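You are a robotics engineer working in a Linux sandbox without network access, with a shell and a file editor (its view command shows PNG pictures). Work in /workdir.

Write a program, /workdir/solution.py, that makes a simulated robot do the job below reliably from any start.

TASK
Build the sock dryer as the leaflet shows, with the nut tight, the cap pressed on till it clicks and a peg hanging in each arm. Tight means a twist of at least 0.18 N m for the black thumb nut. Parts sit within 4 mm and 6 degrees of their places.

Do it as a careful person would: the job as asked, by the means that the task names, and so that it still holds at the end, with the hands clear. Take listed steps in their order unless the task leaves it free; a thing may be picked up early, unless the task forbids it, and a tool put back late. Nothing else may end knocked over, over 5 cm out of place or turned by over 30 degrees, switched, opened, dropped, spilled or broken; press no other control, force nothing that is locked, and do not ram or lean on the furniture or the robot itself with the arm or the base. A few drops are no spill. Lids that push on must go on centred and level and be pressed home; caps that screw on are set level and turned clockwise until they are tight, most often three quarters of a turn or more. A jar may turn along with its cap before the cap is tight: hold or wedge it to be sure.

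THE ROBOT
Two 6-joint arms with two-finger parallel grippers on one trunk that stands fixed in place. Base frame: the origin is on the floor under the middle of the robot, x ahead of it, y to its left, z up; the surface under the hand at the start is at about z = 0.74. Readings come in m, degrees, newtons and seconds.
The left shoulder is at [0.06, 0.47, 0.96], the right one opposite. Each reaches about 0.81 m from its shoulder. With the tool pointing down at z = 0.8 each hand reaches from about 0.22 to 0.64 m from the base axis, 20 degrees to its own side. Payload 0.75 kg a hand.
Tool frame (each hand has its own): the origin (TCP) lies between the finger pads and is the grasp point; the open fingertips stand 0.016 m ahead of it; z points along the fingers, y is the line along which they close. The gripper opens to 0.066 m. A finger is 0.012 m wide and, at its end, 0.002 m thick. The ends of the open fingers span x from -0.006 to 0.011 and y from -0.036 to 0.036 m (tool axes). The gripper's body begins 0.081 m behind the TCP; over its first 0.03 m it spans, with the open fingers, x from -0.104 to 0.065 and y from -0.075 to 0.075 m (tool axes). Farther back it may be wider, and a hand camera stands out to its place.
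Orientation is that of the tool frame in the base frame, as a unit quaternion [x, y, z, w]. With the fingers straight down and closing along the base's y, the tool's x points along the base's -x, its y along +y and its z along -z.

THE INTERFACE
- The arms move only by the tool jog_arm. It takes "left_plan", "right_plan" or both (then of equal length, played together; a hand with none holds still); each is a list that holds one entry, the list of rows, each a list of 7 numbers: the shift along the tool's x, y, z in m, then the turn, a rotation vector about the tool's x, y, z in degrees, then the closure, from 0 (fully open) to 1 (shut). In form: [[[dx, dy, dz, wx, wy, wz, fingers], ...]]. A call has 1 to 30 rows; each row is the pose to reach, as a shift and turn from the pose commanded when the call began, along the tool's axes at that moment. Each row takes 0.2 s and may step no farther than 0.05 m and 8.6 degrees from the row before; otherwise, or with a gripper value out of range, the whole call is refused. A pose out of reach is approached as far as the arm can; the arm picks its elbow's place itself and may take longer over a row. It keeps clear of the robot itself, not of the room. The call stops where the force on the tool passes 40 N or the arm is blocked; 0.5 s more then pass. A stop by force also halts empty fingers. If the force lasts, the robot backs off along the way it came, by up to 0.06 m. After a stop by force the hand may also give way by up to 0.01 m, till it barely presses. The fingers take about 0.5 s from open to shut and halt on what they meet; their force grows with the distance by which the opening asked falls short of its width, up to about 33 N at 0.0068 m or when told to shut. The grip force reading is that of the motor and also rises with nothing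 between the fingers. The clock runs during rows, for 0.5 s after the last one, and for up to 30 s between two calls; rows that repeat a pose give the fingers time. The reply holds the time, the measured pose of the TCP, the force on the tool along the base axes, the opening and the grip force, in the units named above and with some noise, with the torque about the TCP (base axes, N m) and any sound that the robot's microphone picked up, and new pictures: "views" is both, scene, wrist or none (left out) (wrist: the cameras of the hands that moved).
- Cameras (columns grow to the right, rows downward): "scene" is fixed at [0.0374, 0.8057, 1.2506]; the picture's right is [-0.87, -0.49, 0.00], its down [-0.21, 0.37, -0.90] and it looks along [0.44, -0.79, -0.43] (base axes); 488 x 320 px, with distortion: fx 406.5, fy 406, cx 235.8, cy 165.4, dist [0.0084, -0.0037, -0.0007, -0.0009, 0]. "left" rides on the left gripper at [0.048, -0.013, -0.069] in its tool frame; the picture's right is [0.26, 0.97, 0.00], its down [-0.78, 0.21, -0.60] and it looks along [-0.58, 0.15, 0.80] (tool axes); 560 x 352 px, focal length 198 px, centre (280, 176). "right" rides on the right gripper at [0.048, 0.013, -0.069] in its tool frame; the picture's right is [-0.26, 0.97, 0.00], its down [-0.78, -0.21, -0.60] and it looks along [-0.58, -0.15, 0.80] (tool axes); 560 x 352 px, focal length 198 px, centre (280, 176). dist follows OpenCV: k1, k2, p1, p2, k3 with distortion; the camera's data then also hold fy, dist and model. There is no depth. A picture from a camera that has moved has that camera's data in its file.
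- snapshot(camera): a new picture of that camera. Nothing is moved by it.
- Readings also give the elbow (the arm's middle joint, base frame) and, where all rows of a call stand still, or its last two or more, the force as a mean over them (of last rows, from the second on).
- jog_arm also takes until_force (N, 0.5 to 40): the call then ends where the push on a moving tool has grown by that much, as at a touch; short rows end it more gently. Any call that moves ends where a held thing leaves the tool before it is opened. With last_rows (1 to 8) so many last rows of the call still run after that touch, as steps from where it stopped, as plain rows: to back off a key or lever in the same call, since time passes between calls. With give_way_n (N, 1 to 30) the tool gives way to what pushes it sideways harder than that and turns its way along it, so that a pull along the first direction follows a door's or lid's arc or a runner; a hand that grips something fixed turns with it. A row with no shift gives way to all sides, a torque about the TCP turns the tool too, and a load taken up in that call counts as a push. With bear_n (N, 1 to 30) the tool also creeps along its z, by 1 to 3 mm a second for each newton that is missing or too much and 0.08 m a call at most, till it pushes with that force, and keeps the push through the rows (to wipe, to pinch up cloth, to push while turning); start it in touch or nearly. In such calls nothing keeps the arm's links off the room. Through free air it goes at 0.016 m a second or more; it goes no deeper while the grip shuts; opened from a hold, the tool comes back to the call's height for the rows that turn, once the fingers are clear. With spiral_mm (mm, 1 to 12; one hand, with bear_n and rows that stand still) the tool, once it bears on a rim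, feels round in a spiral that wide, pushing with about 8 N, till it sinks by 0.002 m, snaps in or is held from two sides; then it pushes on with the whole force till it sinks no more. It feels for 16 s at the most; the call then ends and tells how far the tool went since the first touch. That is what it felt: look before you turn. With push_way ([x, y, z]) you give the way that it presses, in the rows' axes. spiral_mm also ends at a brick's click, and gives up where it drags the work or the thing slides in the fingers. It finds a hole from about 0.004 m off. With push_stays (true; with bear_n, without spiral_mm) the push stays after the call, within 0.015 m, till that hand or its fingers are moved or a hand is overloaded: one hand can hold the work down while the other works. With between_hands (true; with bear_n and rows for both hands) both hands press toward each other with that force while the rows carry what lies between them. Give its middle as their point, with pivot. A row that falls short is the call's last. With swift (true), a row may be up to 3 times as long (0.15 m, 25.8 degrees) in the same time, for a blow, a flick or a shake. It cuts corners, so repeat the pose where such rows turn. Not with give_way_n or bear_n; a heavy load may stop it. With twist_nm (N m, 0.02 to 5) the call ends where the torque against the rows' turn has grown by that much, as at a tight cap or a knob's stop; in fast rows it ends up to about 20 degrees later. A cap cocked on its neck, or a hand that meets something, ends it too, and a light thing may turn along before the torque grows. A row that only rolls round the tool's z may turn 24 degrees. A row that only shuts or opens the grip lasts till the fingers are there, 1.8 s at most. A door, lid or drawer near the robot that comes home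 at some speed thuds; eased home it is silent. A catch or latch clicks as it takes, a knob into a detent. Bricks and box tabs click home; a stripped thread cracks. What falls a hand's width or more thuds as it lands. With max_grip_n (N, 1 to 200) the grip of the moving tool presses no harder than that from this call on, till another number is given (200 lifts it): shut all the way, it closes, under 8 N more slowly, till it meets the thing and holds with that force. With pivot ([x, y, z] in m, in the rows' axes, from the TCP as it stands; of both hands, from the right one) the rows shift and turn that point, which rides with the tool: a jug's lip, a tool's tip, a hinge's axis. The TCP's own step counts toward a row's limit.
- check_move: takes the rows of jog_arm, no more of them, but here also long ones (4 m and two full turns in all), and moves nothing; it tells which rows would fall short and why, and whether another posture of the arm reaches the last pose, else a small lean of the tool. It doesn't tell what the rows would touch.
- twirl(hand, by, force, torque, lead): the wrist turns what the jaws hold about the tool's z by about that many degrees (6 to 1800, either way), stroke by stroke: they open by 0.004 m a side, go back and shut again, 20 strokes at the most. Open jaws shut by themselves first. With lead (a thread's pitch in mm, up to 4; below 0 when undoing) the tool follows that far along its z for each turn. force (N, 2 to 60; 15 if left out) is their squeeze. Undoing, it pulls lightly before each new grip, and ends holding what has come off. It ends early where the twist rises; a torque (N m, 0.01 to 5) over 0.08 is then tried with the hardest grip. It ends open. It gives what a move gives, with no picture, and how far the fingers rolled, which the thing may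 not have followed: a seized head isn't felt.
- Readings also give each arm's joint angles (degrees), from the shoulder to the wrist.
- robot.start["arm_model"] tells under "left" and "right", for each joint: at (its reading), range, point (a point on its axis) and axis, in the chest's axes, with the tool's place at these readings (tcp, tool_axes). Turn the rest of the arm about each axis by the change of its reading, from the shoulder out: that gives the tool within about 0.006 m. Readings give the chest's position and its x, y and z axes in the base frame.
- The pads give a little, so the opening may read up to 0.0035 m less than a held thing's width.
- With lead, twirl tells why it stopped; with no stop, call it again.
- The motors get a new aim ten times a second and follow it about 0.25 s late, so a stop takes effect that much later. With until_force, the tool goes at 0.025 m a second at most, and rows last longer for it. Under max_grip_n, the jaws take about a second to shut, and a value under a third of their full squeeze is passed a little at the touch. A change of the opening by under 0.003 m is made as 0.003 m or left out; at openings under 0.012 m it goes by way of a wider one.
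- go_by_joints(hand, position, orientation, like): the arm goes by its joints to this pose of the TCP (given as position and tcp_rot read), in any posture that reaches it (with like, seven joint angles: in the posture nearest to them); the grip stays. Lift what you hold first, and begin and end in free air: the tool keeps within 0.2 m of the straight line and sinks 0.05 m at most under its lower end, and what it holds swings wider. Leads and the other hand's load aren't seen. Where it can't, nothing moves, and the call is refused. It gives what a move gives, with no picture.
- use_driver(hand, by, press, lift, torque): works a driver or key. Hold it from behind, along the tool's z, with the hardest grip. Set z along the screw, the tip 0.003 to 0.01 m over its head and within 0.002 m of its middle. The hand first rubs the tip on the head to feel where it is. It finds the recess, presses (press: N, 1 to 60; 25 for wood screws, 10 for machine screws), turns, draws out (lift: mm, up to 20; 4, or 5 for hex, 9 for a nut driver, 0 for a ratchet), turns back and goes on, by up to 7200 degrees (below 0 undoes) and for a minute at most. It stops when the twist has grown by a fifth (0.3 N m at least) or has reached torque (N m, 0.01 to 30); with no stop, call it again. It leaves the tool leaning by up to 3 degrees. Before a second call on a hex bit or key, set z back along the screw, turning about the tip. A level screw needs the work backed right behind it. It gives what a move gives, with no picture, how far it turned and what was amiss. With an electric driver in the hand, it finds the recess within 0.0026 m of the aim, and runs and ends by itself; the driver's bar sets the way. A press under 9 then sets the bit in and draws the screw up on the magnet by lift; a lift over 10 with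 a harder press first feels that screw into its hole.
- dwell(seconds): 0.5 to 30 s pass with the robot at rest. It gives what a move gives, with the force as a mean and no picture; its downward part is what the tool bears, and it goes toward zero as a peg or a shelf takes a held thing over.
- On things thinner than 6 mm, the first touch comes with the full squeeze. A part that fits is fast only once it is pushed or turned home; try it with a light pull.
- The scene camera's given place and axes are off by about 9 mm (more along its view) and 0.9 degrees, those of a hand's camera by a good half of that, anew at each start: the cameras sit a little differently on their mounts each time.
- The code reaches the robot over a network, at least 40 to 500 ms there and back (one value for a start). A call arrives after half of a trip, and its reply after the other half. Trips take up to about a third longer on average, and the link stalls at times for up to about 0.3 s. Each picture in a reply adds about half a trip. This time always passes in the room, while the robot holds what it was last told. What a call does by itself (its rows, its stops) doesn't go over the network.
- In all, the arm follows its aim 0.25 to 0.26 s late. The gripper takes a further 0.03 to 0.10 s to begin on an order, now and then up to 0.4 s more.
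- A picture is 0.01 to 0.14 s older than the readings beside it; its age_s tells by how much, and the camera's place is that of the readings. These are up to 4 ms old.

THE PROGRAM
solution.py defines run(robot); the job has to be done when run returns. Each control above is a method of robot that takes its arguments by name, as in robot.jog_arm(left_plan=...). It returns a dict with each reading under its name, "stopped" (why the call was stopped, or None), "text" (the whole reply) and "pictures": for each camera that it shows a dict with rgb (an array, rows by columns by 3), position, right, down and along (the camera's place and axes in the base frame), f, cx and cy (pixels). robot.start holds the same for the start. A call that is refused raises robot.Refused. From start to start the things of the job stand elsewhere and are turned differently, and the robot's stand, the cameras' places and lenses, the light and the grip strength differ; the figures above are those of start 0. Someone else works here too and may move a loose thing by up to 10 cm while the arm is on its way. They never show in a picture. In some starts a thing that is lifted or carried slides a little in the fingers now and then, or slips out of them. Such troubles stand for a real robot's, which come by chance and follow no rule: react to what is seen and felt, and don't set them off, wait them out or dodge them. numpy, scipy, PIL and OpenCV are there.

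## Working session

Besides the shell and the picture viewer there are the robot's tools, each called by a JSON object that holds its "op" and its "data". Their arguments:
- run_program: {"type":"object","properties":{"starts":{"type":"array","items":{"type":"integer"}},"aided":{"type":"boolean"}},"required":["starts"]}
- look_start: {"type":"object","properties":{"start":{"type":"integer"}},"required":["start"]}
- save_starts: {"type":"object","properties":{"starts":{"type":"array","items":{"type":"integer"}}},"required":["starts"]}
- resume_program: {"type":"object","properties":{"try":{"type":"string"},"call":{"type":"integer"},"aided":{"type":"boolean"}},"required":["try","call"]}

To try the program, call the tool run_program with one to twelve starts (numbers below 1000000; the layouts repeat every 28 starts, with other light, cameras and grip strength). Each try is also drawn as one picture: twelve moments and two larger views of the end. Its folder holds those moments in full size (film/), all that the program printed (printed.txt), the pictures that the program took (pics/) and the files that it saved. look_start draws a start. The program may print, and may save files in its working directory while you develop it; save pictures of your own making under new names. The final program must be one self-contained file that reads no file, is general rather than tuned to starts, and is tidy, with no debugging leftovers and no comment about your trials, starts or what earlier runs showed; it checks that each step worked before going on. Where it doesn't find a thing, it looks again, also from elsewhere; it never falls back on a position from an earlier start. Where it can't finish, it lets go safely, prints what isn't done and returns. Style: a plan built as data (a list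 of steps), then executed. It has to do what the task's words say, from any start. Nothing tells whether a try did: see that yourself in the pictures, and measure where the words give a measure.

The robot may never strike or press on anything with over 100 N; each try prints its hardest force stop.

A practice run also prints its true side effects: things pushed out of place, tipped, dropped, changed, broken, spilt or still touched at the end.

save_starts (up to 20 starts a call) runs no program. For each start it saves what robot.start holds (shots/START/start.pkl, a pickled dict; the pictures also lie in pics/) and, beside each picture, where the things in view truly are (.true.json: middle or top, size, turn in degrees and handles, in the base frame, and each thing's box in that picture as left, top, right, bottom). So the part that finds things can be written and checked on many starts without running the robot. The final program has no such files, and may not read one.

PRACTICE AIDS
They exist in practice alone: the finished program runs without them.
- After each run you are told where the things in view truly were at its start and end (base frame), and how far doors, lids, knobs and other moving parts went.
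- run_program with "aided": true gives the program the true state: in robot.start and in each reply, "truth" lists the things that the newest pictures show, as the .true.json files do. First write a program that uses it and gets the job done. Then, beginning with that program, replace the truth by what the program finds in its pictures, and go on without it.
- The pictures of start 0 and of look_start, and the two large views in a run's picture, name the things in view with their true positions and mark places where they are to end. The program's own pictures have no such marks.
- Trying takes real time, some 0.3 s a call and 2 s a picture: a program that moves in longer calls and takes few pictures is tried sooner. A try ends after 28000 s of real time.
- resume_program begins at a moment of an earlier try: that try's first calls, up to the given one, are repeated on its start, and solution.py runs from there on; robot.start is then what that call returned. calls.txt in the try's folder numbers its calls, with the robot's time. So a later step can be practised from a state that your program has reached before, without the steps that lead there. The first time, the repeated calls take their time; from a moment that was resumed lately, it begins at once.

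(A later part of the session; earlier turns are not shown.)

```bash
cd /workdir; cat src/g_plan.py
```

```text
# ---------------------------------------------------------------- planning

EITHER_WAY = np.r_[ROUND, ROUND @ turn(0, np.pi)]
SYMMETRY = dict(dish=ROUND, sleeve=EITHER_WAY, hub=ROUND[::6], arm=ROUND[:1], disc=EITHER_WAY, nut=ROUND, cap=ROUND, peg=ROUND[::18])
HANDOVER_COST, STOPOVER_COST = 3, 20
PICK_LIFT, RELEASE_ROOM, RING_WIDTH = 0.06, 0.009, 0.0264
ALOFT = at(z=2)
JOINT_SPREAD = np.array([0.6, 0.5, 0.7, 1, 1, 1])
Pick = namedtuple('Pick', 'part arm q aim grasp width opening')


def tool_at(place, heading, tilt, roll):
    """The tool with its pads at a place, tilted from straight down towards a heading (degrees)."""
    return place @ turn(2, heading * DEG) @ turn(1, -tilt * DEG) @ DOWN @ turn(2, roll * DEG) @ at(*-PAD)


def opening(width, room=0.016):
    return np.minimum(width + room, OPEN)


def backed(tool, distance=0.05):
    """The tool drawn back from a grasp, along its fingers and a little upwards."""
    return tool @ at(*distance * unit(np.array([0.3 * tool[2, 0], 0, -1])))


@cache
def grasps(kind):
    """The ways to hold a part: the tool's pose in the part's frame, the width held, and a cost."""
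    def family(width, cost, xs, zs, headings, tilts, frame=EYE):
        x, z, heading, tilt, roll = grid(xs, zs, headings, tilts, [0, 180])
        return tool_at(at(x, 0, z) @ frame, heading, tilt, roll), np.full(len(x), width), cost(x, z, abs(tilt)) + 0 * x

    upper, every = np.arange(0, 91, 10), np.arange(0, 181, 10)
    if kind == 'arm':
        sets = [family(0.0092, lambda x, z, tilt: 12 * (x + 0.04) + tilt / 150, [-0.04, -0.02, 0, 0.015], [0.01], [0], np.arange(-165, 181, 15)),
                family(RING_WIDTH, lambda x, z, tilt: 2, [RING], [0.012], [135, 155, 180, 205, 225], np.arange(15, 76, 15)),
                *[family(0.0129, lambda x, z, tilt: 10 * (x + 0.04) + 100 * rise + tilt / 150, xs, [0.0096], [0], np.arange(-60, 61, 15),
                         turn(0, side * DEG) @ at(z=rise)) for side in (90, -90) for xs, rise in (([-0.025, -0.005, 0.015], 0), ([RING], 0.009))]]
    elif kind == 'peg':
        sets = [family(0.022, lambda x, z, tilt: tilt / 200, [0], [0.027], np.arange(0, 180, 30), np.arange(0, 106, 15)),
                family(0.0132, lambda x, z, tilt: 0.5, [0], [0.0095], [0, 90], np.arange(75, 136, 15)),
                family(0.0072, lambda x, z, tilt: 0.5, [0], [0.001], [0], np.arange(60, 136, 15))]
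    else:
        width, middle, heights, headings, tilts = dict(
            dish=(0.0254, 0.008, [0.008, 0.014], [0], every), sleeve=(0.026, 0, [-0.01, 0, 0.008, 0.014], [0], upper),
            hub=(0.058, 0, [0, 0.006], [0, 15, 30, 45], every), disc=(0.0542, 0, [0.0015, 0.003, 0.0045], [0], upper),
            nut=(0.0312, 0.003, [0.003, 0.005], [0], every), cap=(0.017, -0.002, [-0.002, 0.001], [0], every))[kind]
        sets = [family(width, lambda x, z, tilt: abs(z - middle) / np.ptp(SHAPES[kind].corners[:, 2]) * 2 + tilt / 200, [0], heights, headings, tilts)]
    tools, widths, costs = map(np.concatenate, zip(*sets))
    part = Space(EYE, [Thing(kind, ALOFT).points()])
    clear = [part.hand_gap(ALOFT @ tool, width + 0.006) > 0.001 and part.hand_gap(ALOFT @ tool @ at(z=-0.015), opening(width)) > 0.002
             for tool, width in zip(tools, widths)]
    return tools[clear], widths[clear], costs[clear]


def cheapest(bounds, price, patience=10 ** 6):
    """The cheapest choice, given what each costs at least and a function that gives a choice's cost and result."""
    best = np.inf, None
    for index in zip(*np.unravel_index(np.argsort(bounds, axis=None)[:patience], np.shape(bounds))):
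        if not bounds[index] < best[0] - 0.1:
            break
        best = min(best, price(*index), key=lambda choice: choice[0])
    return best


def shortest(lengths):
    """The shortest way from the first node of a graph to the second, or None."""
    before, way = dijkstra(lengths, indices=1, return_predecessors=True)[1], [0]
    while way[-1] >= 0 and way[-1] != 1:
        way.append(before[way[-1]])
    return way if way[-1] == 1 else None


def ease(arm, tools):
    """The better posture for each tool pose, and how awkward it is; the arm's whim varies that, so that a failed choice isn't repeated."""
    q = np.nan_to_num(arm.postures(tools))
    margin = (np.minimum(q - LOW, HIGH - q) * [1, 4, 1, 1, 1, 1]).min(-1)
    cost = (2 * ramp(q[..., 2], 55 * DEG, 22 * DEG) ** 2 + 2 * ramp(abs(q[..., 4]), 28 * DEG, 8 * DEG) + ramp(margin, 25 * DEG, 5 * DEG)
            + 0.1 * abs(q[..., 3]) + 0.03 * abs(q[..., 5]) + np.sin(4 * q + arm.whim[0]) @ arm.whim[1])
    over_table = (tools[..., 2, :3] @ PALM.corners.T).min(-1) + tools[..., 2, 3] > TABLE
    cost = np.where((margin > 5 * DEG) & (q[..., 2] > 22 * DEG) & (abs(q[..., 4]) > 8 * DEG) & over_table, cost, np.inf)
    return np.where((cost[0] <= cost[1])[..., None], q[0], q[1]), cost.min(0)


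class Space:
    """Obstacles as points over the table."""

    def __init__(self, layout, points):
        self.layout, self.to_board, self.points = layout, inv(layout), np.concatenate(points).astype(np.float32)
        self.tall = self.points[self.points[:, 2] > 0.8][::3]

    def plus(self, *points):
        return Space(self.layout, [self.points, *points])

    def without(self, thing):
        return Space(self.layout, [self.points[depth_in(thing.solids(), self.points).max(1) < -0.001]])

    def hand_gap(self, tool, width, load=None):
        """How far a hand, and a part that rides on it, stay from the obstacles. The fingertips may graze the table."""
        local = carry(inv(tool).astype(np.float32), self.points)
        local = local[(abs(local - np.float32([-0.01, 0, -0.07])) < np.float32([0.14, 0.14, 0.2])).all(1)]
        gaps = [PALM.distance(local) - 0.003, FINGER.distance(np.c_[local[:, 0], abs(local[:, 1]) - width / 2, local[:, 2]])]
        tips = FINGER.corners + [0, width / 2, -0.003]
        corners = [tips, tips * [1, -1, 1], PALM.corners * 1.03]
        if load:
            gaps.append(load.shape.distance(carry(inv(load.local), local)))
            corners.append(carry(load.local, load.shape.corners))
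        corners = carry(self.to_board @ tool, np.concatenate(corners))
        return min(*gaps, (corners[:, 2] - np.where(over_board(*corners.T[:2]) > -0.004, BOARD, TABLE)).min())

    def gap(self, arm, path, width, load=None, enough=0.0):
        """The least gap of hand and forearm along a path; ends early under enough."""
        least = ROOM
        for _, fore, tool in zip(*arm.frames(np.atleast_2d(path))):
            local = carry(inv(fore), self.tall)
            local[:, 0] -= np.clip(local[:, 0], 0, FOREARM)
            least = min(least, self.hand_gap(tool, width, load), norm(local).min(initial=1) - 0.05)
            if least < enough:
                break
        return least

    def stroke(self, arm, q, tools, width):
        """What it costs to take the tool from a posture through some poses (inf: it can't be done)."""
        line = [arm.tool(q)]
        if self.hand_gap(line[0], width) < 0.001:
            return np.inf
        for T in tools:
            line += list(blend(line[-1], T, int(apart(line[-1], T)[0] / 0.015) + 1))
        costs = ease(arm, np.array(line))[1]
        if costs.max() == np.inf or (path := arm.trace(line, q)) is None:
            return np.inf
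        gap = self.gap(arm, path, width, enough=0.001)
        return costs.max() - costs[0] + 1.5 * ramp(gap, 0.007, 0.001) ** 2 if gap >= 0.001 else np.inf

    def stopovers(self, arm, q):
        """Postures by which an arm may get away from a tight one: back, away from the mast, towards the shoulder, and up."""
        tool, stops = arm.tool(q), [q]
        ways = [backed(tool, 1)[:3, 3] - tool[:3, 3]] + [unit(way * [1, 1, 0]) for way in (tool[:3, 3] - self.layout[:3, 3], arm.shoulder[:3, 3] - tool[:3, 3])]
        for way, distance in product(ways, (0.07, 0.15)):
            if (path := arm.trace(blend(tool, at(*way * distance) @ tool, 6), q)) is not None:
                stops.append(path[-1])
        return stops[1:] + [stop - [0, lift * DEG, 0, 0, 0, 0] for stop, lift in [(q, 8), *product(stops, [20])]]

    def route(self, arm, goal):
        """Postures that lead the arm to a goal, with its load over the table and as much room round it as can be had."""
        ends = [self.gap(arm, q, arm.width, arm.held, -1) - 0.002 for q in (arm.q, goal)]
        limits = (max(0.2, self.layout[0, 3] - 0.2), self.layout[0, 3] + 0.08) if arm.held else (0.2, 1)
        front, back = min(limits[0], arm.place[0], arm.tool(goal)[0, 3]) - 0.01, max(limits[1], arm.place[0], arm.tool(goal)[0, 3]) + 0.02

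        @cache
        def free(a, b, room):
            path = arm.between([stops[a], stops[b]], 0.015)
            tools = arm.tool(path)
            near = [ends[k] + 0.25 * np.maximum(apart(tools, arm.tool(stops[k]))[0] - 0.03, 0) for k in (0, 1)]
            needs = np.minimum(np.minimum(*near), room)
            return (front < tools[:, 0, 3].min() and tools[:, 0, 3].max() < back
                    and all(self.gap(arm, path[i], arm.width, arm.held) >= needs[i] for i in RANDOM.permutation(len(path))))

        stops, seeds = [arm.q, goal], [arm.q, goal, *arm.trail, *self.stopovers(arm, arm.q), *self.stopovers(arm, goal)]
        samples = seeds[2:] + [arm.q + (goal - arm.q) * RANDOM.random() + RANDOM.normal(size=6) * spread * JOINT_SPREAD - [0, 0.2, 0, 0, 0, 0]
                               for spread in np.linspace(0.1, 0.7, 70)]
        for room in (0.02, 0.012, 0.007):
            stops += [q for q in np.clip(samples, LOW + [0.1, 0.1, 0.4, 0.1, 0.1, 0.1], HIGH - 0.02)
                      if front < arm.tool(q)[0, 3] < back and self.gap(arm, q, arm.width, arm.held) > min(room, min(ends) + 0.008)]
            lengths = norm((np.array(stops)[:, None] - stops) * [1, 1, 1, 0.4, 0.4, 0.2]) + 0.1
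            while (way := shortest(lengths)):
                blocked = next((pair for pair in zip(way, way[1:]) if not free(*sorted(pair), room)), None)
                if not blocked:
                    return [stops[i] for i in way[1:]]
                lengths[blocked] = lengths[blocked[::-1]] = np.inf
            samples = RANDOM.choice(seeds, 50) + RANDOM.normal(size=(50, 6)) * 0.2 * JOINT_SPREAD
        raise Blocked(f'no free way for the {arm.side} arm')


class Reach:
    """For each grasp (rows), the best of some tool poses (columns) for an arm to come to, open at and rise from."""

    def __init__(self, space, arm, tools, extra_costs, openings, lift, can_shut=lambda k, tool, width: True):
        self.space, self.arm, self.tools, self.lift, self.can_shut = space, arm, tools, lift, can_shut
        self.q, costs = ease(arm, tools)
        self.costs, self.openings = costs + extra_costs, np.broadcast_to(openings, costs.shape)
        self.bounds, self.known = self.costs.min(1), {}

    def best(self, k):
        if k not in self.known:
            self.known[k] = cheapest(self.costs[k], partial(self.price, k))
        return self.known[k]

    def price(self, k, s):
        q, tool = self.q[k, s], self.tools[k, s]
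        cost = self.costs[k, s] + self.space.stroke(self.arm, q, [backed(tool)], self.openings[k, s])
        if cost == np.inf or not self.can_shut(k, tool, self.openings[k, s]):
            return np.inf, s
        return cost + self.space.stroke(self.arm, q, [at(z=self.lift) @ tool], self.openings[k, s]), s


def hand_points(tool, width):
    return np.concatenate([thing.points()[::2 if thing.kind == 'palm' else 1] for thing in hand_at(tool, width)])


def passing_cost(first, first_width, second, second_width):
    """How well two hands get along on one part (inf: they would touch)."""
    gap = ROOM
    for a, a_width, b, b_width in ((first, first_width, second, second_width), (second, second_width, first, first_width)):
        if gap > 0.003:
            space = Space(EYE, [hand_points(ALOFT @ a, a_width)])
            gap = min(gap, *[space.hand_gap(ALOFT @ b @ at(z=-back), width) for back, width in ((0, b_width), (0, opening(b_width)), (0.025, opening(b_width)))])
    return HANDOVER_COST + 1.5 * ramp(gap, 0.012, 0.003) + ramp(first[:3, 2] @ second[:3, 2], 0, 0.8) if gap > 0.003 else np.inf


class Chooser:
    """Chooses the hands and grasps that bring a part to its seat, which it enters from some height (lift) above."""

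    def __init__(self, space, arms, kind, seat, lift):
        self.space, self.arms, self.kind, self.lift = space, arms, kind, lift
        self.tools, self.widths, self.costs = grasps(kind)
        self.turns = SYMMETRY[kind][::max(1, len(SYMMETRY[kind]) // 12)]
        # A peg may face any way, and be let go a little above its seat.
        variants = np.concatenate([at(z=z) @ ROUND[::2] for z in (0, 0.006, 0.014, 0.02, 0.025)]) if kind == 'peg' else SYMMETRY[kind]
        self.goals, self.goal_costs = seat @ variants, 40 * variants[:, 2, 3]
        self.ends = {arm: self.reach_goals(arm, self.tools, self.widths) for arm in arms}

    def reach_goals(self, arm, tools, widths):
        return Reach(self.space, arm, self.goals @ tools[:, None], self.goal_costs, opening(widths[:, None], RELEASE_ROOM), self.lift)

    def reach_part(self, space, arm, part, daring):
        """A long part that lies flat may be taken askew: it turns as the fingers shut. Daring picks vary more and leave less room."""
        lies = self.kind == 'arm' or abs(part.T[2, 2]) < 0.9
        turns, rest = np.arange(len(SYMMETRY[self.kind])), space.without(part)
        index, skew = grid(turns[::3 if lies and len(turns) > 6 else 1], [0, -15, 15, -30, 30] if lies and self.kind != 'hub' else [0])
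        sway, lean, room = EYE, 0.0, 0.011 if self.kind == 'peg' else 0.016
        if daring:
            index, skew, room = RANDOM.choice(index, 400), RANDOM.uniform(-55, 55, 400) * skew.any(), RANDOM.uniform(0.007, 0.016, 400)
            sway = about(PAD, pose(RANDOM.uniform([-0.004, 0, -0.004, 0, -0.17, 0], [0.004, 0, 0.001, 0, 0.17, 0], (400, 6))))
            lean = RANDOM.uniform(-15, 15, 400) * (RANDOM.random(400) < 0.7) * (self.kind != 'arm')
        holds = SYMMETRY[self.kind][index] @ self.tools[:, None] @ sway
        tools = about((part.T @ holds @ [*PAD, 1])[..., :3], turn(2, skew * DEG)) @ part.T @ holds @ about(PAD, turn(0, lean * DEG))
        by_ring = (self.widths == RING_WIDTH)[:, None]
        holds = np.where(by_ring[..., None, None], inv(part.T) @ tools, holds)
        costs = np.where(abs(skew) > np.where(by_ring, 15, np.where(abs(tools[..., 2, 1]) < 0.5, 90, 0)), np.inf, abs(skew) / 12 + abs(lean) / 8)
        return holds, Reach(space, arm, tools, costs, opening(self.widths[:, None], room + 0.0007 * abs(skew)), PICK_LIFT,
                            lambda k, tool, wide: all(rest.hand_gap(tool, width) > 0.001 for width in np.arange(self.widths[k], wide, 0.007)))

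    def end(self, arm, k):
        return self.ends[arm].best(k)[0] + self.costs[k]

    def least_end(self, arm):
        return cheapest(self.ends[arm].bounds + self.costs, lambda k: (self.end(arm, k), k))[0]

    def onward(self, arm, grasp, width, passes):
        """Cost and choice of the other hand's grasp, for a part to be passed on once or twice."""
        tools = self.turns[None] @ self.tools[:, None]
        facing = HANDOVER_COST + ramp(tools[..., :3, 2] @ grasp[:3, 2], 0, 0.8)
        facing[norm(tools[..., :3, 3] - 0.02 * tools[..., :3, 2] - grasp[:3, 3] + 0.02 * grasp[:3, 2]) < 0.03] = np.inf
        if passes == 1:
            rest, bounds = lambda k, s: self.end(arm.other, k), self.ends[arm.other].bounds + self.costs
        else:
            rest = lambda k, s: self.onward(arm.other, tools[k, s], self.widths[k], 1)[0] + self.costs[k] / 2
            bounds = self.costs / 2 + HANDOVER_COST + self.least_end(arm) + 0.5

        def price(k, s):
            if passes == 1 and rest(k, s) == np.inf:
                return np.inf, None
            cost = passing_cost(grasp, width, tools[k, s], self.widths[k])
            return cost + (rest(k, s) if cost < np.inf else 0), (tools[k, s], self.widths[k])
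        return cheapest(facing + bounds[:, None], price, 12 if passes == 2 else 10 ** 6)

    def from_table(self, space, parts, daring=False):
        """The best pick among some parts, or None. As a last resort a part is picked only to be set down elsewhere."""
        starts = [(part, arm, *self.reach_part(space, arm, part, daring)) for part in parts for arm in self.arms]
        bounds = [[reach.bounds + rest for rest in (self.ends[arm].bounds + self.costs, self.costs / 2 + HANDOVER_COST + self.least_end(arm.other) + 0.5,
                                                    self.costs / 2 + 2 * HANDOVER_COST + self.least_end(arm) + 1, self.costs + STOPOVER_COST)]
                  for _, arm, _, reach in starts]

        def price(i, passes, k):
            part, arm, holds, reach = starts[i]
            cost, s = reach.best(k)
            if cost == np.inf:
                return cost, None
            if passes in (1, 2):
                cost += self.onward(arm, self.tools[k], self.widths[k], passes)[0] + self.costs[k] / 2
            else:
                cost += self.costs[k] + STOPOVER_COST if passes else self.end(arm, k)
            return cost, Pick(part, arm, reach.q[k, s], inv(part.T) @ reach.tools[k, s], holds[k, s], self.widths[k], reach.openings[k, s])
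        return cheapest(np.array(bounds), price)[1]

    def from_hand(self, arm):
        """What to do with a held part: no passes with posture and goal, or some with the next grasp and width; or None."""
        def price(passes):
            if passes:
                cost, choice = self.onward(arm, inv(arm.held.local), arm.grip, passes)
                return cost, (passes, choice)
            reach = self.reach_goals(arm, inv(arm.held.local)[None], np.array([arm.grip]))
            cost, s = reach.best(0)
            return cost, (0, (reach.q[0, s], self.goals[s]))
        return cheapest(np.arange(3) * (HANDOVER_COST + 1.0), price)[1]


def meeting(space, giver, grasp, width):
    """Postures at which one hand offers its part and the other takes it with a grasp, low over the table and with the cameras looking down."""
    count, taker = 8000, giver.other
    poses = space.layout @ at(*RANDOM.uniform([-0.19, -0.25, 0.84], [0, 0.3, 1.1], (count, 3)).T)
    poses[:, :3, :3] = Rotation.random(count, random_state=RANDOM).as_matrix()
    tools = poses @ inv(giver.held.local), poses @ grasp
    (first, first_cost), (second, second_cost) = ease(giver, tools[0]), ease(taker, tools[1])
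    costs = first_cost + second_cost + 4 * poses[:, 2, 3] + (tools[0] @ giver.mount)[:, 2, 2] / 2 + (tools[1] @ taker.mount)[:, 2, 2]

    def price(i):
        cost = costs[i]
        for arm, q, wide in ((giver, first[i], giver.grip), (taker, second[i], width)):
            if min(space.gap(arm, q, OPEN, arm.held), arm.tool(q)[0, 3] - 0.2) < 0.022:
                return np.inf, None
            cost += space.stroke(arm, q, [arm.tool(q) @ at(z=-0.06)], OPEN)
        forearms = [carry(arm.frames(q)[1], np.linspace([0, 0, 0], [FOREARM, 0, 0], 8)) for arm, q in ((giver, first[i]), (taker, second[i]))]
        return cost if norm(forearms[0][:, None] - forearms[1]).min() > 0.16 else np.inf, (first[i], second[i])
    return cheapest(costs, price)[1]


def spare_place(space, arm):
    """A posture at which the hand holds its part just over a free bit of the board, upright and in both hands' reach if it can; or None."""
    count = 8000
    x, y, heading, tilt, roll = RANDOM.uniform([-0.15, -0.38, 0, 0, 0], [0.08, 0.38, 360, 55, 360], (count, 5)).T
    tools = tool_at(space.layout @ at(x, y), heading, tilt, roll)
    load = carry(arm.held.local, arm.held.shape.corners)
    tips = FINGER.corners + [0, opening(arm.grip) / 2, 0]
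    lowest = [(tools[:, 2, :3] @ points.T).min(1) for points in (load, tips, tips * [1, -1, 1], PALM.corners)]
    tools[:, 2, 3] = BOARD + 0.005 - np.min(lowest, 0)
    q, costs = ease(arm, tools)
    costs += 100 * (lowest[0] - np.min(lowest, 0)) - 3 * (tools @ arm.held.local)[:, 2, 2]
    costs += 15 * np.maximum(norm(tools[:, :2, 3] - arm.other.shoulder[:2, 3]) - 0.55, 0)

    def price(i):
        room = norm(space.points[:, :2] - (tools[i] @ arm.held.local)[:2, 3]).min() - norm(arm.held.shape.corners).max()
        if room < 0.02:
            return np.inf, None
        return costs[i] + ramp(room, 0.06, 0.02) + space.stroke(arm, q[i], [at(z=0.05) @ tools[i]], opening(arm.grip)), q[i]
    return cheapest(costs, price)[1]


def viewpoint(space, arm, spot, blinds, distance, elevation, across=()):
    """A posture from which the arm's camera sees a spot well, and what the other hand holds, looking across some directions; or None."""
    count, load = 6000, [arm.other.held] * bool(arm.other.held)
    heading, rise = RANDOM.uniform(0, 2 * np.pi, count), elevation * DEG + RANDOM.normal(size=count) * 15 * DEG
    away = distance * RANDOM.uniform(0.95, 1.6, count) ** 2
    aim = turn(2, RANDOM.uniform(0, 2 * np.pi, count)) @ turn(1, RANDOM.uniform(-25, 25, count) * DEG) @ turn(0, RANDOM.uniform(-29, -20, count) * DEG)
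    cameras = at(*spot) @ turn(2, heading) @ turn(1, -rise - np.pi / 2) @ at(z=-away) @ aim
    q, cost = ease(arm, cameras @ inv(arm.mount))
    cost = 0.5 * cost + 1.5 * away / distance + abs(rise - elevation * DEG) * 1.5 + 0.1 * abs(q - arm.q).sum(1) + 0.5 * cameras[:, 2, 2]
    sight = unit(spot - cameras[:, :3, 3])
    cost += 2 * sum((sight @ way) ** 2 for way in across)
    for part in load:
        x, y, z = np.moveaxis(carry(inv(cameras) @ part.T, part.shape.corners[::3]), -1, 0)
        behind = carry(space.to_board, spot + sight * np.minimum((spot[2] - TABLE) / np.maximum(-sight[:, 2:], 1e-3), 0.5))
        cost += 3 * ((abs(x) > 1.3 * z) | (y < -0.85 * z) | (y > 0.1 * z)).mean(1) + 0.7 * ((behind[:, 0] > leaflet_edge(behind[:, 1])) & (behind[:, 1] < 0))

    def price(i):
        if arm.tool(q[i])[0, 3] < 0.2 or space.gap(arm, q[i], OPEN) < 0.02:
            return np.inf, None
        sights = [(spot + ring(0.008, 0.002, 8), blinds + load)] + [(carry(part.T, part.shape.corners), blinds) for part in load]
        return cost[i] + 4 * sum(hidden(points, cameras[i, :3, 3], things, 0).mean() for points, things in sights), q[i]
    return cheapest(cost, price, 1500)[1]


def swings(space, arm, nut):
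    """Cost and choice (headings, tilt, roll) of a clockwise swing of the hand round the nut."""
    start, span, tilt, roll = grid(np.arange(0, 360, 10), [110, 90, 70, 50, 30], np.arange(20, 91, 10), [0, 180])
    headings = start[:, None] - span[:, None] * np.linspace(0, 1, 9)
    tools = tool_at(at(*nut), headings, tilt[:, None], roll[:, None])
    q, costs = ease(arm, tools)
    costs = costs.max(1) + 150 / span + tilt / 50

    def price(i):
        path = arm.trace(tools[i], q[i, 0])
        if path is None or space.gap(arm, path, 0.046) < 0.002:
            return np.inf, None
        return costs[i] + space.stroke(arm, q[i, 0], [backed(tools[i, 0])], 0.046), (path, headings[i], tilt[i], roll[i])
    return cheapest(costs, price)


def bracing(space, arm, stand):
    """Cost and posture for pressing the shut fingers on the rim of the stand's base."""
    side, heading, tilt, roll = grid(np.arange(0, 360, 15), np.arange(0, 360, 15), np.arange(20, 66, 5), [0, 180])
    tools = tool_at(stand @ turn(2, side * DEG) @ at(0.061, 0, BASE_TOP + 0.014), heading - side, tilt, roll)
    tools[:, :3, 3] -= 0.005 * tools[:, :3, 2]
    q, costs = ease(arm, tools)
    costs += tilt / 40
    return cheapest(costs, lambda i: (costs[i] + space.stroke(arm, q[i], [backed(tools[i])], 0.004), q[i]))
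```

```bash
cd /workdir; cat src/e_vision.py; cat dev.py; cat off.py
```

```text
# ---------------------------------------------------------------- pictures

CAMERA_PLAY = np.r_[np.full(3, 0.001), np.full(3, 0.25 * DEG)]


def hidden(points, eye, things, margin):
    """Which points the things, grown by the margin, hide from the eye. What nearly touches the eye is shrunk."""
    solids, balls = np.concatenate([t.solids() for t in things]), np.concatenate([t.balls() for t in things])
    rays, centres = points - eye, balls[:, :3] - eye
    reach = unit(rays) @ centres.T
    i, j = np.nonzero((norm(centres) ** 2 - reach ** 2 < (balls[:, 3] + 0.003) ** 2) & (reach - balls[:, 3] < norm(rays)[:, None]))
    at_eye = (solids[..., :3] @ eye + solids[..., 3] - margin)[j]
    at_eye += np.maximum(0.006 - at_eye.max(1, keepdims=True), 0)
    rise = (solids[j, :, :3] @ rays[i, :, None])[..., 0]
    crossing = -at_eye / np.where(abs(rise) < 1e-9, 1e-9, rise)
    cut = np.where(rise <= -1e-9, crossing, 0).max(1) < np.where(rise > -1e-9, crossing, 1).min(1)
    return np.bincount(i[cut], minlength=len(points)) > 0


def surround(image):
    """The median around each pixel."""
    small = np.clip(image[2::4, 2::4], 0, 255).astype(np.uint8)
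    return cv2.resize(cv2.medianBlur(small, 17).astype(np.float32), image.shape[::-1])


class Picture(Body):
    """A hand camera's picture, with its pose as best known."""

    def __init__(self, arm, data):
        self.arm, self.q, self.width = arm, arm.q, arm.width
        self.other_q, self.other_width = arm.other.q, arm.other.width
        self.f, self.centre = data['f'], np.array([data['cx'], data['cy']]) - 0.5
        self.size = np.array(data['rgb'].shape[1::-1])
        self.tones = cv2.GaussianBlur(data['rgb'].astype(np.float32), (0, 0), 0.6)
        self.maps, self.woods = {}, None
        self.reset()

    def reset(self):
        """Puts the camera and the grippers where the arms' readings say."""
        self.local = self.home = self.arm.camera(self.q)
        self.tool = inv(self.T) @ self.arm.tool(self.q)
        self.other_hand = hand_at(self.arm.other.tool(self.other_q), self.other_width)

    def project(self, points, T=None):
        X = carry(inv(self.T if T is None else T), points)
        return X[..., :2] / np.maximum(X[..., 2:], 1e-3) * self.f + self.centre, X[..., 2]

    def rays(self, pixels):
        return np.c_[(pixels - self.centre) / self.f, np.ones(len(pixels))] @ self.T[:3, :3].T

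    def shows(self, points, things=()):
        """Which points lie in the picture with nothing in front of them."""
        uv, depth = self.project(points)
        seen = (depth > 0.02) & (uv > 3).all(1) & (uv < self.size - 4).all(1)
        for blinds, margin in ((hand_at(self.T @ self.tool, self.width)[1:], 0.0012), (self.other_hand, 0.002), (things, -4e-4)):
            if blinds and seen.any():
                seen[seen] = ~hidden(points[seen], self.place, blinds, margin)
        return seen

    def outline(self, thing, things):
        """The thing's edge samples in view, some pixels apart (in its own frame)."""
        E, view = thing.shape.edges, carry(inv(thing.T), self.place[None]) - thing.shape.edges[:, :3]
        first, second = (view * E[:, 6:9]).sum(1) > 0, (view * E[:, 9:12]).sum(1) > 0
        E = E[np.where(E[:, 12] == ROUNDED, first != second, first | second)]
        uv, across = self.across(E, thing.T)
        cells = np.c_[uv / 3, np.arctan2(*across.T) % np.pi].astype(int) @ [4, 8192, 1]
        E = E[np.unique(cells, return_index=True)[1]]
        return E[self.shows(carry(thing.T, E[:, :3]), things)]

    def across(self, E, T):
        """Pixels of edge samples, and the direction across each edge."""
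        uv = self.project(carry(T, E[:, :3]))[0]
        way = self.project(carry(T, E[:, :3] + 1e-4 * E[:, 3:6]))[0] - uv
        return uv, unit(way[:, ::-1] * [-1, 1] + 1e-12)

    def edge_offsets(self, uv, across, width):
        """How far across each sample the nearest clear edge lies, and how clear it is."""
        steps = np.arange(-int(5 * width) - 3, int(5 * width) + 4) / 2
        line = uv[:, None] + steps[:, None] * across[:, None]
        tones = sum(cv2.remap(self.tones, (line + k * across[:, None, ::-1] * [-1, 1]).astype(np.float32), None, cv2.INTER_CUBIC,
                              borderMode=cv2.BORDER_REPLICATE) for k in (-1, 0, 1)) / 3
        slope = norm(tones[:, 2:] - tones[:, :-2])
        before, peak, after, steps = slope[:, :-2], slope[:, 1:-1], slope[:, 2:], steps[2:-2]
        strength = ((peak >= after) & (peak > before)) * 8 * peak / np.sqrt(abs(tones[:, 2:-2].mean(-1)) + 10)
        merit = np.minimum(strength, 30) * np.exp(-steps ** 2 / (2 * width ** 2))
        best = np.arange(len(uv)), merit.argmax(1)
        fine = 0.25 * (before - after)[best] / np.minimum((before - 2 * peak + after)[best], -1e-6)
        return steps[best[1]] + np.clip(fine, -0.25, 0.25), ramp(strength[best], 4, 16)

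    def wood_offsets(self, uv, across, width):
        """The same for the step from wood to anything else, which can be told from far off."""
        steps, span = np.arange(-int(3 * width) - 14, int(3 * width) + 15), min(int(width) + 2, 14)
        wood = np.cumsum(self.lookup(self.wood(), uv[:, None] + steps[:, None] * across[:, None]), 1)
        step, steps = (2 * wood[:, span:-span] - wood[:, 2 * span:] - wood[:, :-2 * span]) / (2 * span), steps[span:-span] + 0.5
        best = np.argmax(np.where(step > 0.6, step + 0.3 * np.exp(-steps ** 2 / (2 * width ** 2)), 0), 1)
        return steps[best], ramp(step[np.arange(len(uv)), best], 0.6, 0.9)

    def clear(self, things=()):
        """1 where the picture shows what lies on the table, 0 where a gripper or one of the things stands before it."""
        rays = self.rays(np.c_[tuple(grid(*[np.arange(1.5, n, 4) for n in self.size[::-1]]))][:, ::-1])
        ends = self.place + rays * np.minimum((self.place[2] - 0.79) / np.maximum(-rays[:, 2], 1e-3), 1)[:, None]
        clear = self.shows(ends, things).reshape(-1, self.size[0] // 4).astype(np.uint8)
        return cv2.resize(cv2.erode(clear, None, borderValue=0).astype(np.float32), self.size)

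    def wood(self):
        """1 where wood shows, -1 where something else does, 0 behind the grippers."""
        if self.woods is None:
            self.woods = (2 * self.colour('wood') - 1) * self.clear()
        return self.woods

    def colour(self, name):
        """How much each pixel looks like a colour."""
        if name not in self.maps:
            r, g, b = np.moveaxis(self.tones * (1 + 0.8 * (self.tones / 255) ** 5), -1, 0)
            total = r + g + b + 30
            warm, green = (r - b) / total, (2 * g - r - b) / total
            light, wood = total / (6 * surround(total / 6) + 3), ramp(surround(warm * 500 + 100), 130, 150)
            grey = ramp(warm, 0.12, 0.06) * ramp(abs(green), 0.07, 0.04)
            maps = dict(wood=ramp(warm, 0.06, 0.13), teal=ramp(green - warm, 0.06, 0.14), pink=ramp(green, -0.06, -0.12),
                        yellow=ramp(green, 0.04, 0.07) * ramp(warm, 0.03, 0.07),
                        white=grey * np.maximum(ramp(light, 1.03, 1.15), 0.8 * wood * ramp(light, 0.45, 0.65)),
                        black=ramp(warm, 0.16, 0.08) * ramp(abs(green), 0.1, 0.06) * ramp(light - 0.3 * wood, 0.9, 0.65))
            self.maps = {name: maps[name]}
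        return self.maps[name]

    def lookup(self, image, uv):
        flat = np.clip(uv + 0.5, 0, self.size - 1).astype(np.int32) @ np.array([1, self.size[0]], np.int32)
        return image.ravel()[flat]


def spread(thing, frame, millimetres, degrees):
    """How far a thing may be off along and about the axes of a frame, as shifts and turns in its own."""
    T = inv(thing.T) @ frame
    R = T[:3, :3]
    return np.block([[R, np.cross(T[:3, 3], R.T).T], [0 * R, R]]) * np.r_[np.array(millimetres) / 1000, np.array(degrees) * DEG]


def fit(pictures, things, free=None, widths=(2.5, 1.5, 1, 1), play=CAMERA_PLAY, seek=Picture.edge_offsets, blinds=(), evenly=True):
    """Moves the cameras (by their play, if any) and the free things (by their spreads) till the things' edges meet the pictures'.

    Gives for each thing how much of it met an edge and how much is in view; evenly, each of its pieces counts about 1 in a picture."""
    spreads = {**(free or {}), **{picture: play for picture in pictures if play is not None}}
    slots = {body: np.arange(6 * i, 6 * i + 6) for i, body in enumerate(spreads)}
    homes = inv(np.array([body.local if body.home is None else body.home for body in spreads]))
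    stiffness = block_diag(*[inv(S @ S.T) if S.ndim == 2 else np.diag(S ** -2.0) for S in spreads.values()])
    outlines = [[(thing, E) for thing in things for E in [picture.outline(thing, [*things, *blinds])] if len(E)] for picture in pictures]
    for width in widths:
        H, pull = stiffness.copy(), -stiffness @ six(homes @ np.array([body.local for body in spreads])).ravel()
        found = {thing: np.zeros(2) for thing in things}
        for picture, parts in zip(pictures, outlines):
            picture.firmness = np.zeros((6, 6))
            for thing, E in parts:
                uv, across = picture.across(E, thing.T)
                offset, clear = seek(picture, uv, across, width)
                X = carry(inv(picture.T) @ thing.T, E[:, :3])
                depth = np.maximum(X[:, 2], 0.02)
                slope = np.c_[across, -(across * X[:, :2]).sum(1) / depth] * (picture.f / depth)[:, None]
                blur = (0.5 * width) ** 2 + (2e-4 * picture.f / depth) ** 2
                real, met = E[:, 12] != ABSENT, (abs(offset) < 1.5 * np.sqrt(blur)) & (clear > 0.2)
                weight = real * clear / blur / (1 + offset ** 2 / (4 * blur)) ** 2
                share = 1 / ((E[:, 13] == E[:, 13:]).sum(1) + 10) if evenly else np.full(len(E), 0.025)
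                found[thing] += share @ (met == real), share.sum()
                signs = {body: (body in thing.chain()) - (body is picture) for body in (picture, *thing.chain()) if body in spreads}
                if signs:
                    frames = [inv(body.T) @ picture.T for body in signs]
                    J = np.hstack([sign * np.c_[slope @ T[:3, :3].T, np.cross(carry(T, X), slope @ T[:3, :3].T)]
                                   for sign, T in zip(signs.values(), frames)])
                    index = np.concatenate([slots[body] for body in signs])
                    H[np.ix_(index, index)] += J.T * weight @ J
                    pull[index] += J.T @ (weight * offset)
                    if list(signs) == [picture]:
                        picture.firmness += J.T * weight @ J
        for body, step in zip(spreads, np.linalg.solve(H, pull).reshape(-1, 6)):
            body.local = body.local @ pose(step)
    return found


def rate(*counts):
    """How well some things fit, from 0 to 1."""
    hits, samples = np.sum(counts, 0)
    return hits / (samples + 0.25)


def calibrate(pictures):
    """Lets the arms learn from pictures whose poses were fitted."""
    for picture in pictures:
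        weight = picture.firmness @ inv(np.eye(6) + (0.5 * CAMERA_PLAY[:, None]) ** 2 * picture.firmness)
        picture.arm.sightings.append((picture.q, picture.T, weight))
    for arm in {picture.arm for picture in pictures}:
        arm.learn()


def over_board(x, y):
    """How far inside the board's edge a place lies."""
    x0, x1, y0, y1 = BOARD_SPAN
    return np.minimum(np.minimum(x - x0, x1 - x), np.minimum(y - y0, y1 - y))


def best_on_wood(pictures, poses, marks, signs):
    """The pose at which most marks lie on wood (sign 1) or off it (-1)."""
    def match(some):
        return sum((picture.lookup(picture.wood(), uv) * (depth > 0)) @ signs
                   for picture in pictures for uv, depth in [picture.project(marks, inv(some) @ picture.T)])
    return poses[np.argmax(in_batches(match, poses, 200))]


def find_board(pictures):
    """The rough pose of the board; from then on it defines the frame that the arms are calibrated in."""
    x, y = grid(np.arange(-0.225, 0.2, 0.015), np.arange(-0.51, 0.52, 0.015))
    inside = np.minimum(over_board(x, y), np.hypot(x, y) - BASE_RADIUS)
    marks, signs = np.c_[x, y, 0 * x + BOARD], np.sign(inside) * (abs(inside) < 0.06)
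    x, y, yaw = grid(np.arange(0.3, 0.7, 0.02), np.arange(-0.26, 0.2, 0.02), np.arange(-16, 17, 4) * DEG)
    return best_on_wood(pictures, at(x, y) @ turn(2, yaw), marks[signs != 0], signs[signs != 0])


def align(pictures, layout, reach):
    """Learns the arms' errors afresh from where the pictures show the board; they may be some pixels (reach) off."""
    rim, fixed = [Thing('rim', layout)], [Thing('board', layout), Thing('mast', layout)]
    rounds = [(rim, Picture.wood_offsets, width) for width in (40, 30, 20, 15, 10, 7, 5, 4, 3, 2) if width <= reach]
    for things, seek, width in rounds + [(fixed, Picture.edge_offsets, width) for width in (2, 2, 1.5, 1)]:
        for picture in pictures:
            picture.reset()
            picture.arm.sightings.clear()
            fit([picture], things, widths=[width] * 2, play=4 * width * CAMERA_PLAY, seek=seek)
        calibrate(pictures)


import fcntl, pickle, time, traceback, os, io, base64
np.set_printoptions(precision=3, suppress=True, linewidth=200)
LOG = None
CAP = [3600]
def say(*a):
    print(*a, file=LOG, flush=True) if LOG else print(*a)
class Rec:
    def __init__(s, robot, n0=0): s.r, s.start, s.Refused, s.log, s.n, s.t = robot, robot.start, robot.Refused, [], n0, 0
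    def __getattr__(s, name):
        if name.startswith('__'): raise AttributeError(name)
        def f(**kw):
            r = getattr(s.r, name)(**kw); s.n += 1; s.t = r.get('time_s', s.t)
            s.log = [(s.n, name, kw, {k: ({c: {**p, 'rgb': cv2.imencode('.png', p['rgb'])[1]} for c, p in v.items()} if k == 'pictures' else v) for k, v in r.items()})]
            with open('log.pk', 'ab') as f: pickle.dump(s.log[0], f)
            if s.n > CAP[0]: raise RuntimeError('too many calls')
            if r.get('stopped'): say('   STOP', s.n, name, r['stopped'])
            for k in r:
                if 'heard' in k or 'reach' in k: say('   NOTE', s.n, k, r[k])
            return r
        return f
def fmt(T): return np.round(six(T) / [.001, .001, .001, DEG, DEG, DEG], 1)
def overlay(p, things, free, sc=2):
    im = cv2.resize(np.clip(p.tones[..., ::-1], 0, 255).astype(np.uint8), None, fx=sc, fy=sc, interpolation=cv2.INTER_CUBIC)
    for t in things:
        for u in p.project(carry(t.T, p.outline(t, things)[:, :3]))[0]:
            cv2.circle(im, tuple(np.round((u + .5) * sc - .5).astype(int)), 1, (0, 0, 255) if t is free else (0, 255, 0), -1)
    return im
def wrap_method(cls, name):
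    def deco(f):
        old = getattr(cls, name); setattr(cls, name, lambda self, *a, **k: f(old, self, *a, **k))
    return deco
@wrap_method(Workplace, 'sight')
def _(old, self, pictures, part=None, *a, **k):
    T, S, t = part and part.T, self.stand.T, time.time()
    with open(f's{self.robot.n:04d}.pkl', 'wb') as f: Pk(f).dump(((self, part, a, [p.n for p in pictures]), self.robot.n))
    old(self, pictures, part, *a, **k)
    say('   sight', self.robot.n, f'{part.kind} {part.rating:.2f} {fmt(inv(T) @ part.T)}' if part else '', f'stand {self.stand.rating:.2f}', fmt(inv(self.layout) @ self.stand.T)[[0, 1, 5]], f'board {self.board.rating:.2f}', np.round(self.board.place[:2] * 1000, 1),
        *[f'{p.arm.side[0]} {1000 * apart(p.T, p.home)[0]:.1f}' for p in pictures], f'{time.time() - t:.1f}s')
    things = list(dict.fromkeys([*self.things(), *[part] * bool(part)]))
    cv2.imwrite(f'o{self.robot.n:04d}.jpg', np.hstack([overlay(p, things, part) for p in pictures[:3]]), [cv2.IMWRITE_JPEG_QUALITY, 75])
@wrap_method(Picture, '__init__')
def _(old, self, arm, data): old(self, arm, data); self.n = arm.robot.n
@wrap_method(Workplace, 'gather')
def _(old, self, pictures, kinds):
    with open(f'g{self.robot.n:04d}.pkl', 'wb') as f: Pk(f).dump(((self, list(kinds), [(p.n, p.T) for p in pictures]), self.robot.n))
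    n = len(self.loose)
    with open(f'/tmp/gather{os.getpid() % 3}.lock', 'w') as lock:
        fcntl.flock(lock, fcntl.LOCK_EX); old(self, pictures, kinds)
    say('   gather', self.robot.n, len(pictures), *[f'{t.kind}:{t.rating:.2f}' + (f'@{np.round(t.place, 3)} up {t.T[2, 2]:.1f}' if len(kinds) == 1 else '') for t in self.loose[n:]], 'missing', [k for k in COUNTS if self.missing(k)])
@wrap_method(Chooser, 'from_table')
def _(old, self, space, parts, **k):
    t = time.time(); c = old(self, space, parts, **k)
    if c: say(f'   pick {time.time() - t:.1f}s', c.arm.side, k, 'skew', round(apart(c.aim, c.grasp)[1] / DEG), 'w', c.width, round(c.opening, 3), 'part', np.round(c.part.place, 3), 'pad', np.round(carry(c.aim, PAD[None])[0], 3), 'z', np.round(c.arm.tool(c.q)[:3, 2], 2), 'q', np.round(c.q / DEG))
    return c
@wrap_method(Chooser, 'from_hand')
def _(old, self, arm):
    t = time.time(); c = old(self, arm)
    say(f'   from_hand {time.time() - t:.1f}s', arm.side, c and (c[0], (np.round(c[1][0] / DEG), np.round(c[1][1][2, 3], 3)) if not c[0] else (np.round(carry(c[1][0], PAD[None])[0], 3), c[1][1])))
    return c
@wrap_method(Arm, 'take')
def _(old, self, part, aim, grasp, width):
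    m = fmt(inv(self.T) @ aim); r = old(self, part, aim, grasp, width); say('   take', self.robot.n, self.side, r, width, self.width, m); return r
@wrap_method(Builder, 'rub')
def _(old, self, arm, goal, radius, deeper):
    a = offset(arm.held, goal)[0]; old(self, arm, goal, radius, deeper); say('   rub', self.robot.n, round(radius * 1000, 1), np.round(1000 * a, 1), np.round(1000 * offset(arm.held, goal)[0], 1))
@wrap_method(Builder, 'lower')
def _(old, self, arm, goal, *a):
    s = offset(arm.held, goal)[0]; r = old(self, arm, goal, *a); say('   lower', self.robot.n, r, np.round(1000 * s, 1), np.round(1000 * offset(arm.held, goal)[0], 1)); return r
@wrap_method(Builder, 'accept')
def _(old, self, step, part, goal):
    s, l = offset(part, goal); r = old(self, step, part, goal); say('   accept', r, np.round(1000 * s, 1), round(l / DEG, 1), round(part.rating, 2)); return r
@wrap_method(Workplace, 'find_again')
def _(old, self, body, pictures):
    T = body.T; old(self, body, pictures); say('   again', self.robot.n, body.kind, round(body.rating, 2), fmt(inv(T) @ body.T))
class Pk(pickle.Pickler):
    def persistent_id(s, o):
        if isinstance(o, Rec): return ('robot',)
        if isinstance(o, Shape): return ('shape', next(k for k, v in SHAPES.items() if v is o))
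        if isinstance(o, type) and globals().get(o.__name__) is o and o.__name__ in ('Builder', 'Arm', 'Thing', 'Body'): return ('class', o.__name__)
def checkpoint(b, name):
    with open(f'ck_{name}.pkl', 'wb') as f: Pk(f).dump((b, b.robot.n))
    say('CK', name, 'call', b.robot.n, 't', round(b.robot.t), time.strftime('%H:%M:%S'))
def restore(data, rec):
    u = pickle.Unpickler(io.BytesIO(data)); u.persistent_load = lambda i: rec if i[0] == 'robot' else SHAPES[i[1]] if i[0] == 'shape' else globals()[i[1]]
    b, rec.n = u.load()
    for a in b.arms: a.__dict__.setdefault('whim', np.zeros((2, 6))); a.__dict__.setdefault('anchored', True)
    return b
_print = print
def steps(b, first=0, last=99):
    for i, step in list(enumerate(PLAN))[first:last]:
        ok = attempt(b, step, 7)
        checkpoint(b, f'{i:02d}')
        if not ok:
            print('FAILED', i, step.name)
            break
    else: print('DONE', round(b.robot.t))
    attempt(b, Step('clear', clear_hands), 3)
def run(robot):
    global LOG, print
    LOG = open('trace.txt', 'w')
    def print(*a, **k):
        _print(*a, **k)
        if 'file' not in k: _print('>>', rec.n, *a, file=LOG, flush=True)
    rec = Rec(robot)
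    with open('log.pk', 'wb') as f: pickle.dump(robot.start, f)
    try:
        b = restore(base64.b64decode(RESUME), rec) if RESUME else Builder(rec)
        if RESUME: [a.read(robot.start) for a in b.arms]
        script(b)
    except Exception:
        print(traceback.format_exc(-4)[-1200:])
@wrap_method(Arm, 'twist')
def _(old, self, point):
    t = old(self, point); say('   wind', self.robot.n, round(t, 2), self.force, self.width, self.other.force); return t
@wrap_method(Builder, 'straighten')
def _(old, self, arm, spoke):
    f = lambda: f'{six(inv(spoke.home) @ spoke.local)[5] / DEG:.1f} ({spoke.rating:.2f})'
    a = f(); old(self, arm, spoke); say('   straighten', self.robot.n, a, f())
from ck import *
KIND={'peg dish':'dish','mast sleeve':'sleeve','dryer hub':'hub','dryer arm':'arm','hanging peg':'peg','clamp disc':'disc','black thumb nut':'nut','mast cap':'cap'}
def logged(run):
    run=glob.glob(f'runs/{run}')[0]
    if os.path.exists(run+'/log.pkl'): log,Fk.start=pickle.load(open(run+'/log.pkl','rb'))
    else:
        f=open(run+'/log.pk','rb'); Fk.start=pickle.load(f); log=[]
        with suppress(EOFError,pickle.UnpicklingError):
            while 1: log.append(pickle.load(f))
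    return run,log
def pictures_of(b,log,lo,hi):
    out=[]
    for n,name,kw,r in log:
        if n>hi: break
        if 'left_position' in r and n>=lo-3:
            for a in b.arms: a.read(r)
        if n>=lo:
            for c,p in r.get('pictures',{}).items():
                q=Picture(b.arms[c=='right'],{**p,'rgb':cv2.imdecode(p['rgb'],1)}); q.n=n; q.truth=r.get('truth',[]); out.append(q)
    return out
def truth_of(pictures):
    T=[]
    for p in pictures[::-1]:
        for t in p.truth:
            if not any(u['name']==t['name'] and norm(np.array(u['centre'])-t['centre'])<.006 for u in T): T.append(t)
    return T
def surveyed(run):
    run,log=logged(run); b=Builder(Rec(Fk())); n=pickle_n(run,'00'); P=pictures_of(b,log,1,n)
    first=P[:-14]
    b.layout=find_board(first); align(first,b.layout,40)
    b.board,b.stand=Thing('board',b.layout),Thing('mast',b.layout)
    b.loose=[Thing('peg', b.layout @ at(0.0755, -0.175 - 0.047 * k, 0.789) @ turn(2, np.pi / 2)) for k in range(6)]
    align(P,b.layout,7)
    return b,P
def pickle_n(run,k): return load(f'{run}/ck_{k}.pkl').robot.n
def shift_of(b,T):
    pegs=[t['centre'] for t in T if t['name']=='hanging peg']
    return b.layout[:3,3]-[pegs[0][0]-.076,max(p[1] for p in pegs)+.175,0]
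def sheet(ims,cols,out='v/a.png'):
    ims=list(ims)+[0*ims[0]]*(-len(ims)%cols); cv2.imwrite(out,np.vstack([np.hstack(ims[i:i+cols]) for i in range(0,len(ims),cols)]))
def crop(p,thing,things=(),half=70,sc=3):
    im=overlay(p,[thing],thing,sc); u=np.clip(p.project(thing.place[None])[0][0],half,p.size-half).astype(int)*sc
    return im[u[1]-half*sc:u[1]+half*sc,u[0]-half*sc:u[0]+half*sc]
_logs={}
def dump(run,name):
    if run not in _logs: _logs.clear(); _logs[run]=logged(run)
    d,log=_logs[run]; u=pickle.Unpickler(open(f'{d}/{name}.pkl','rb')); rec=Rec(Fk())
    u.persistent_load=lambda i: rec if i[0]=='robot' else SHAPES[i[1]] if i[0]=='shape' else globals()[i[1]]
    x,rec.n=u.load(); b=x[0]
    for a in b.arms: a.__dict__.setdefault('whim', np.zeros((2, 6))); a.__dict__.setdefault('anchored', True)
    keep=[(a.q,a.width) for a in b.arms]; P=[]
    for n in x[-1]:
        p=pictures_of(b,log,*[n if name[0]=='s' else n[0]]*2)[0]; P.append(p)
        if name[0]=="g": p.local=n[1]
    for a,k in zip(b.arms,keep): a.q,a.width=k
    return (b,P,*x[1:-1])
```

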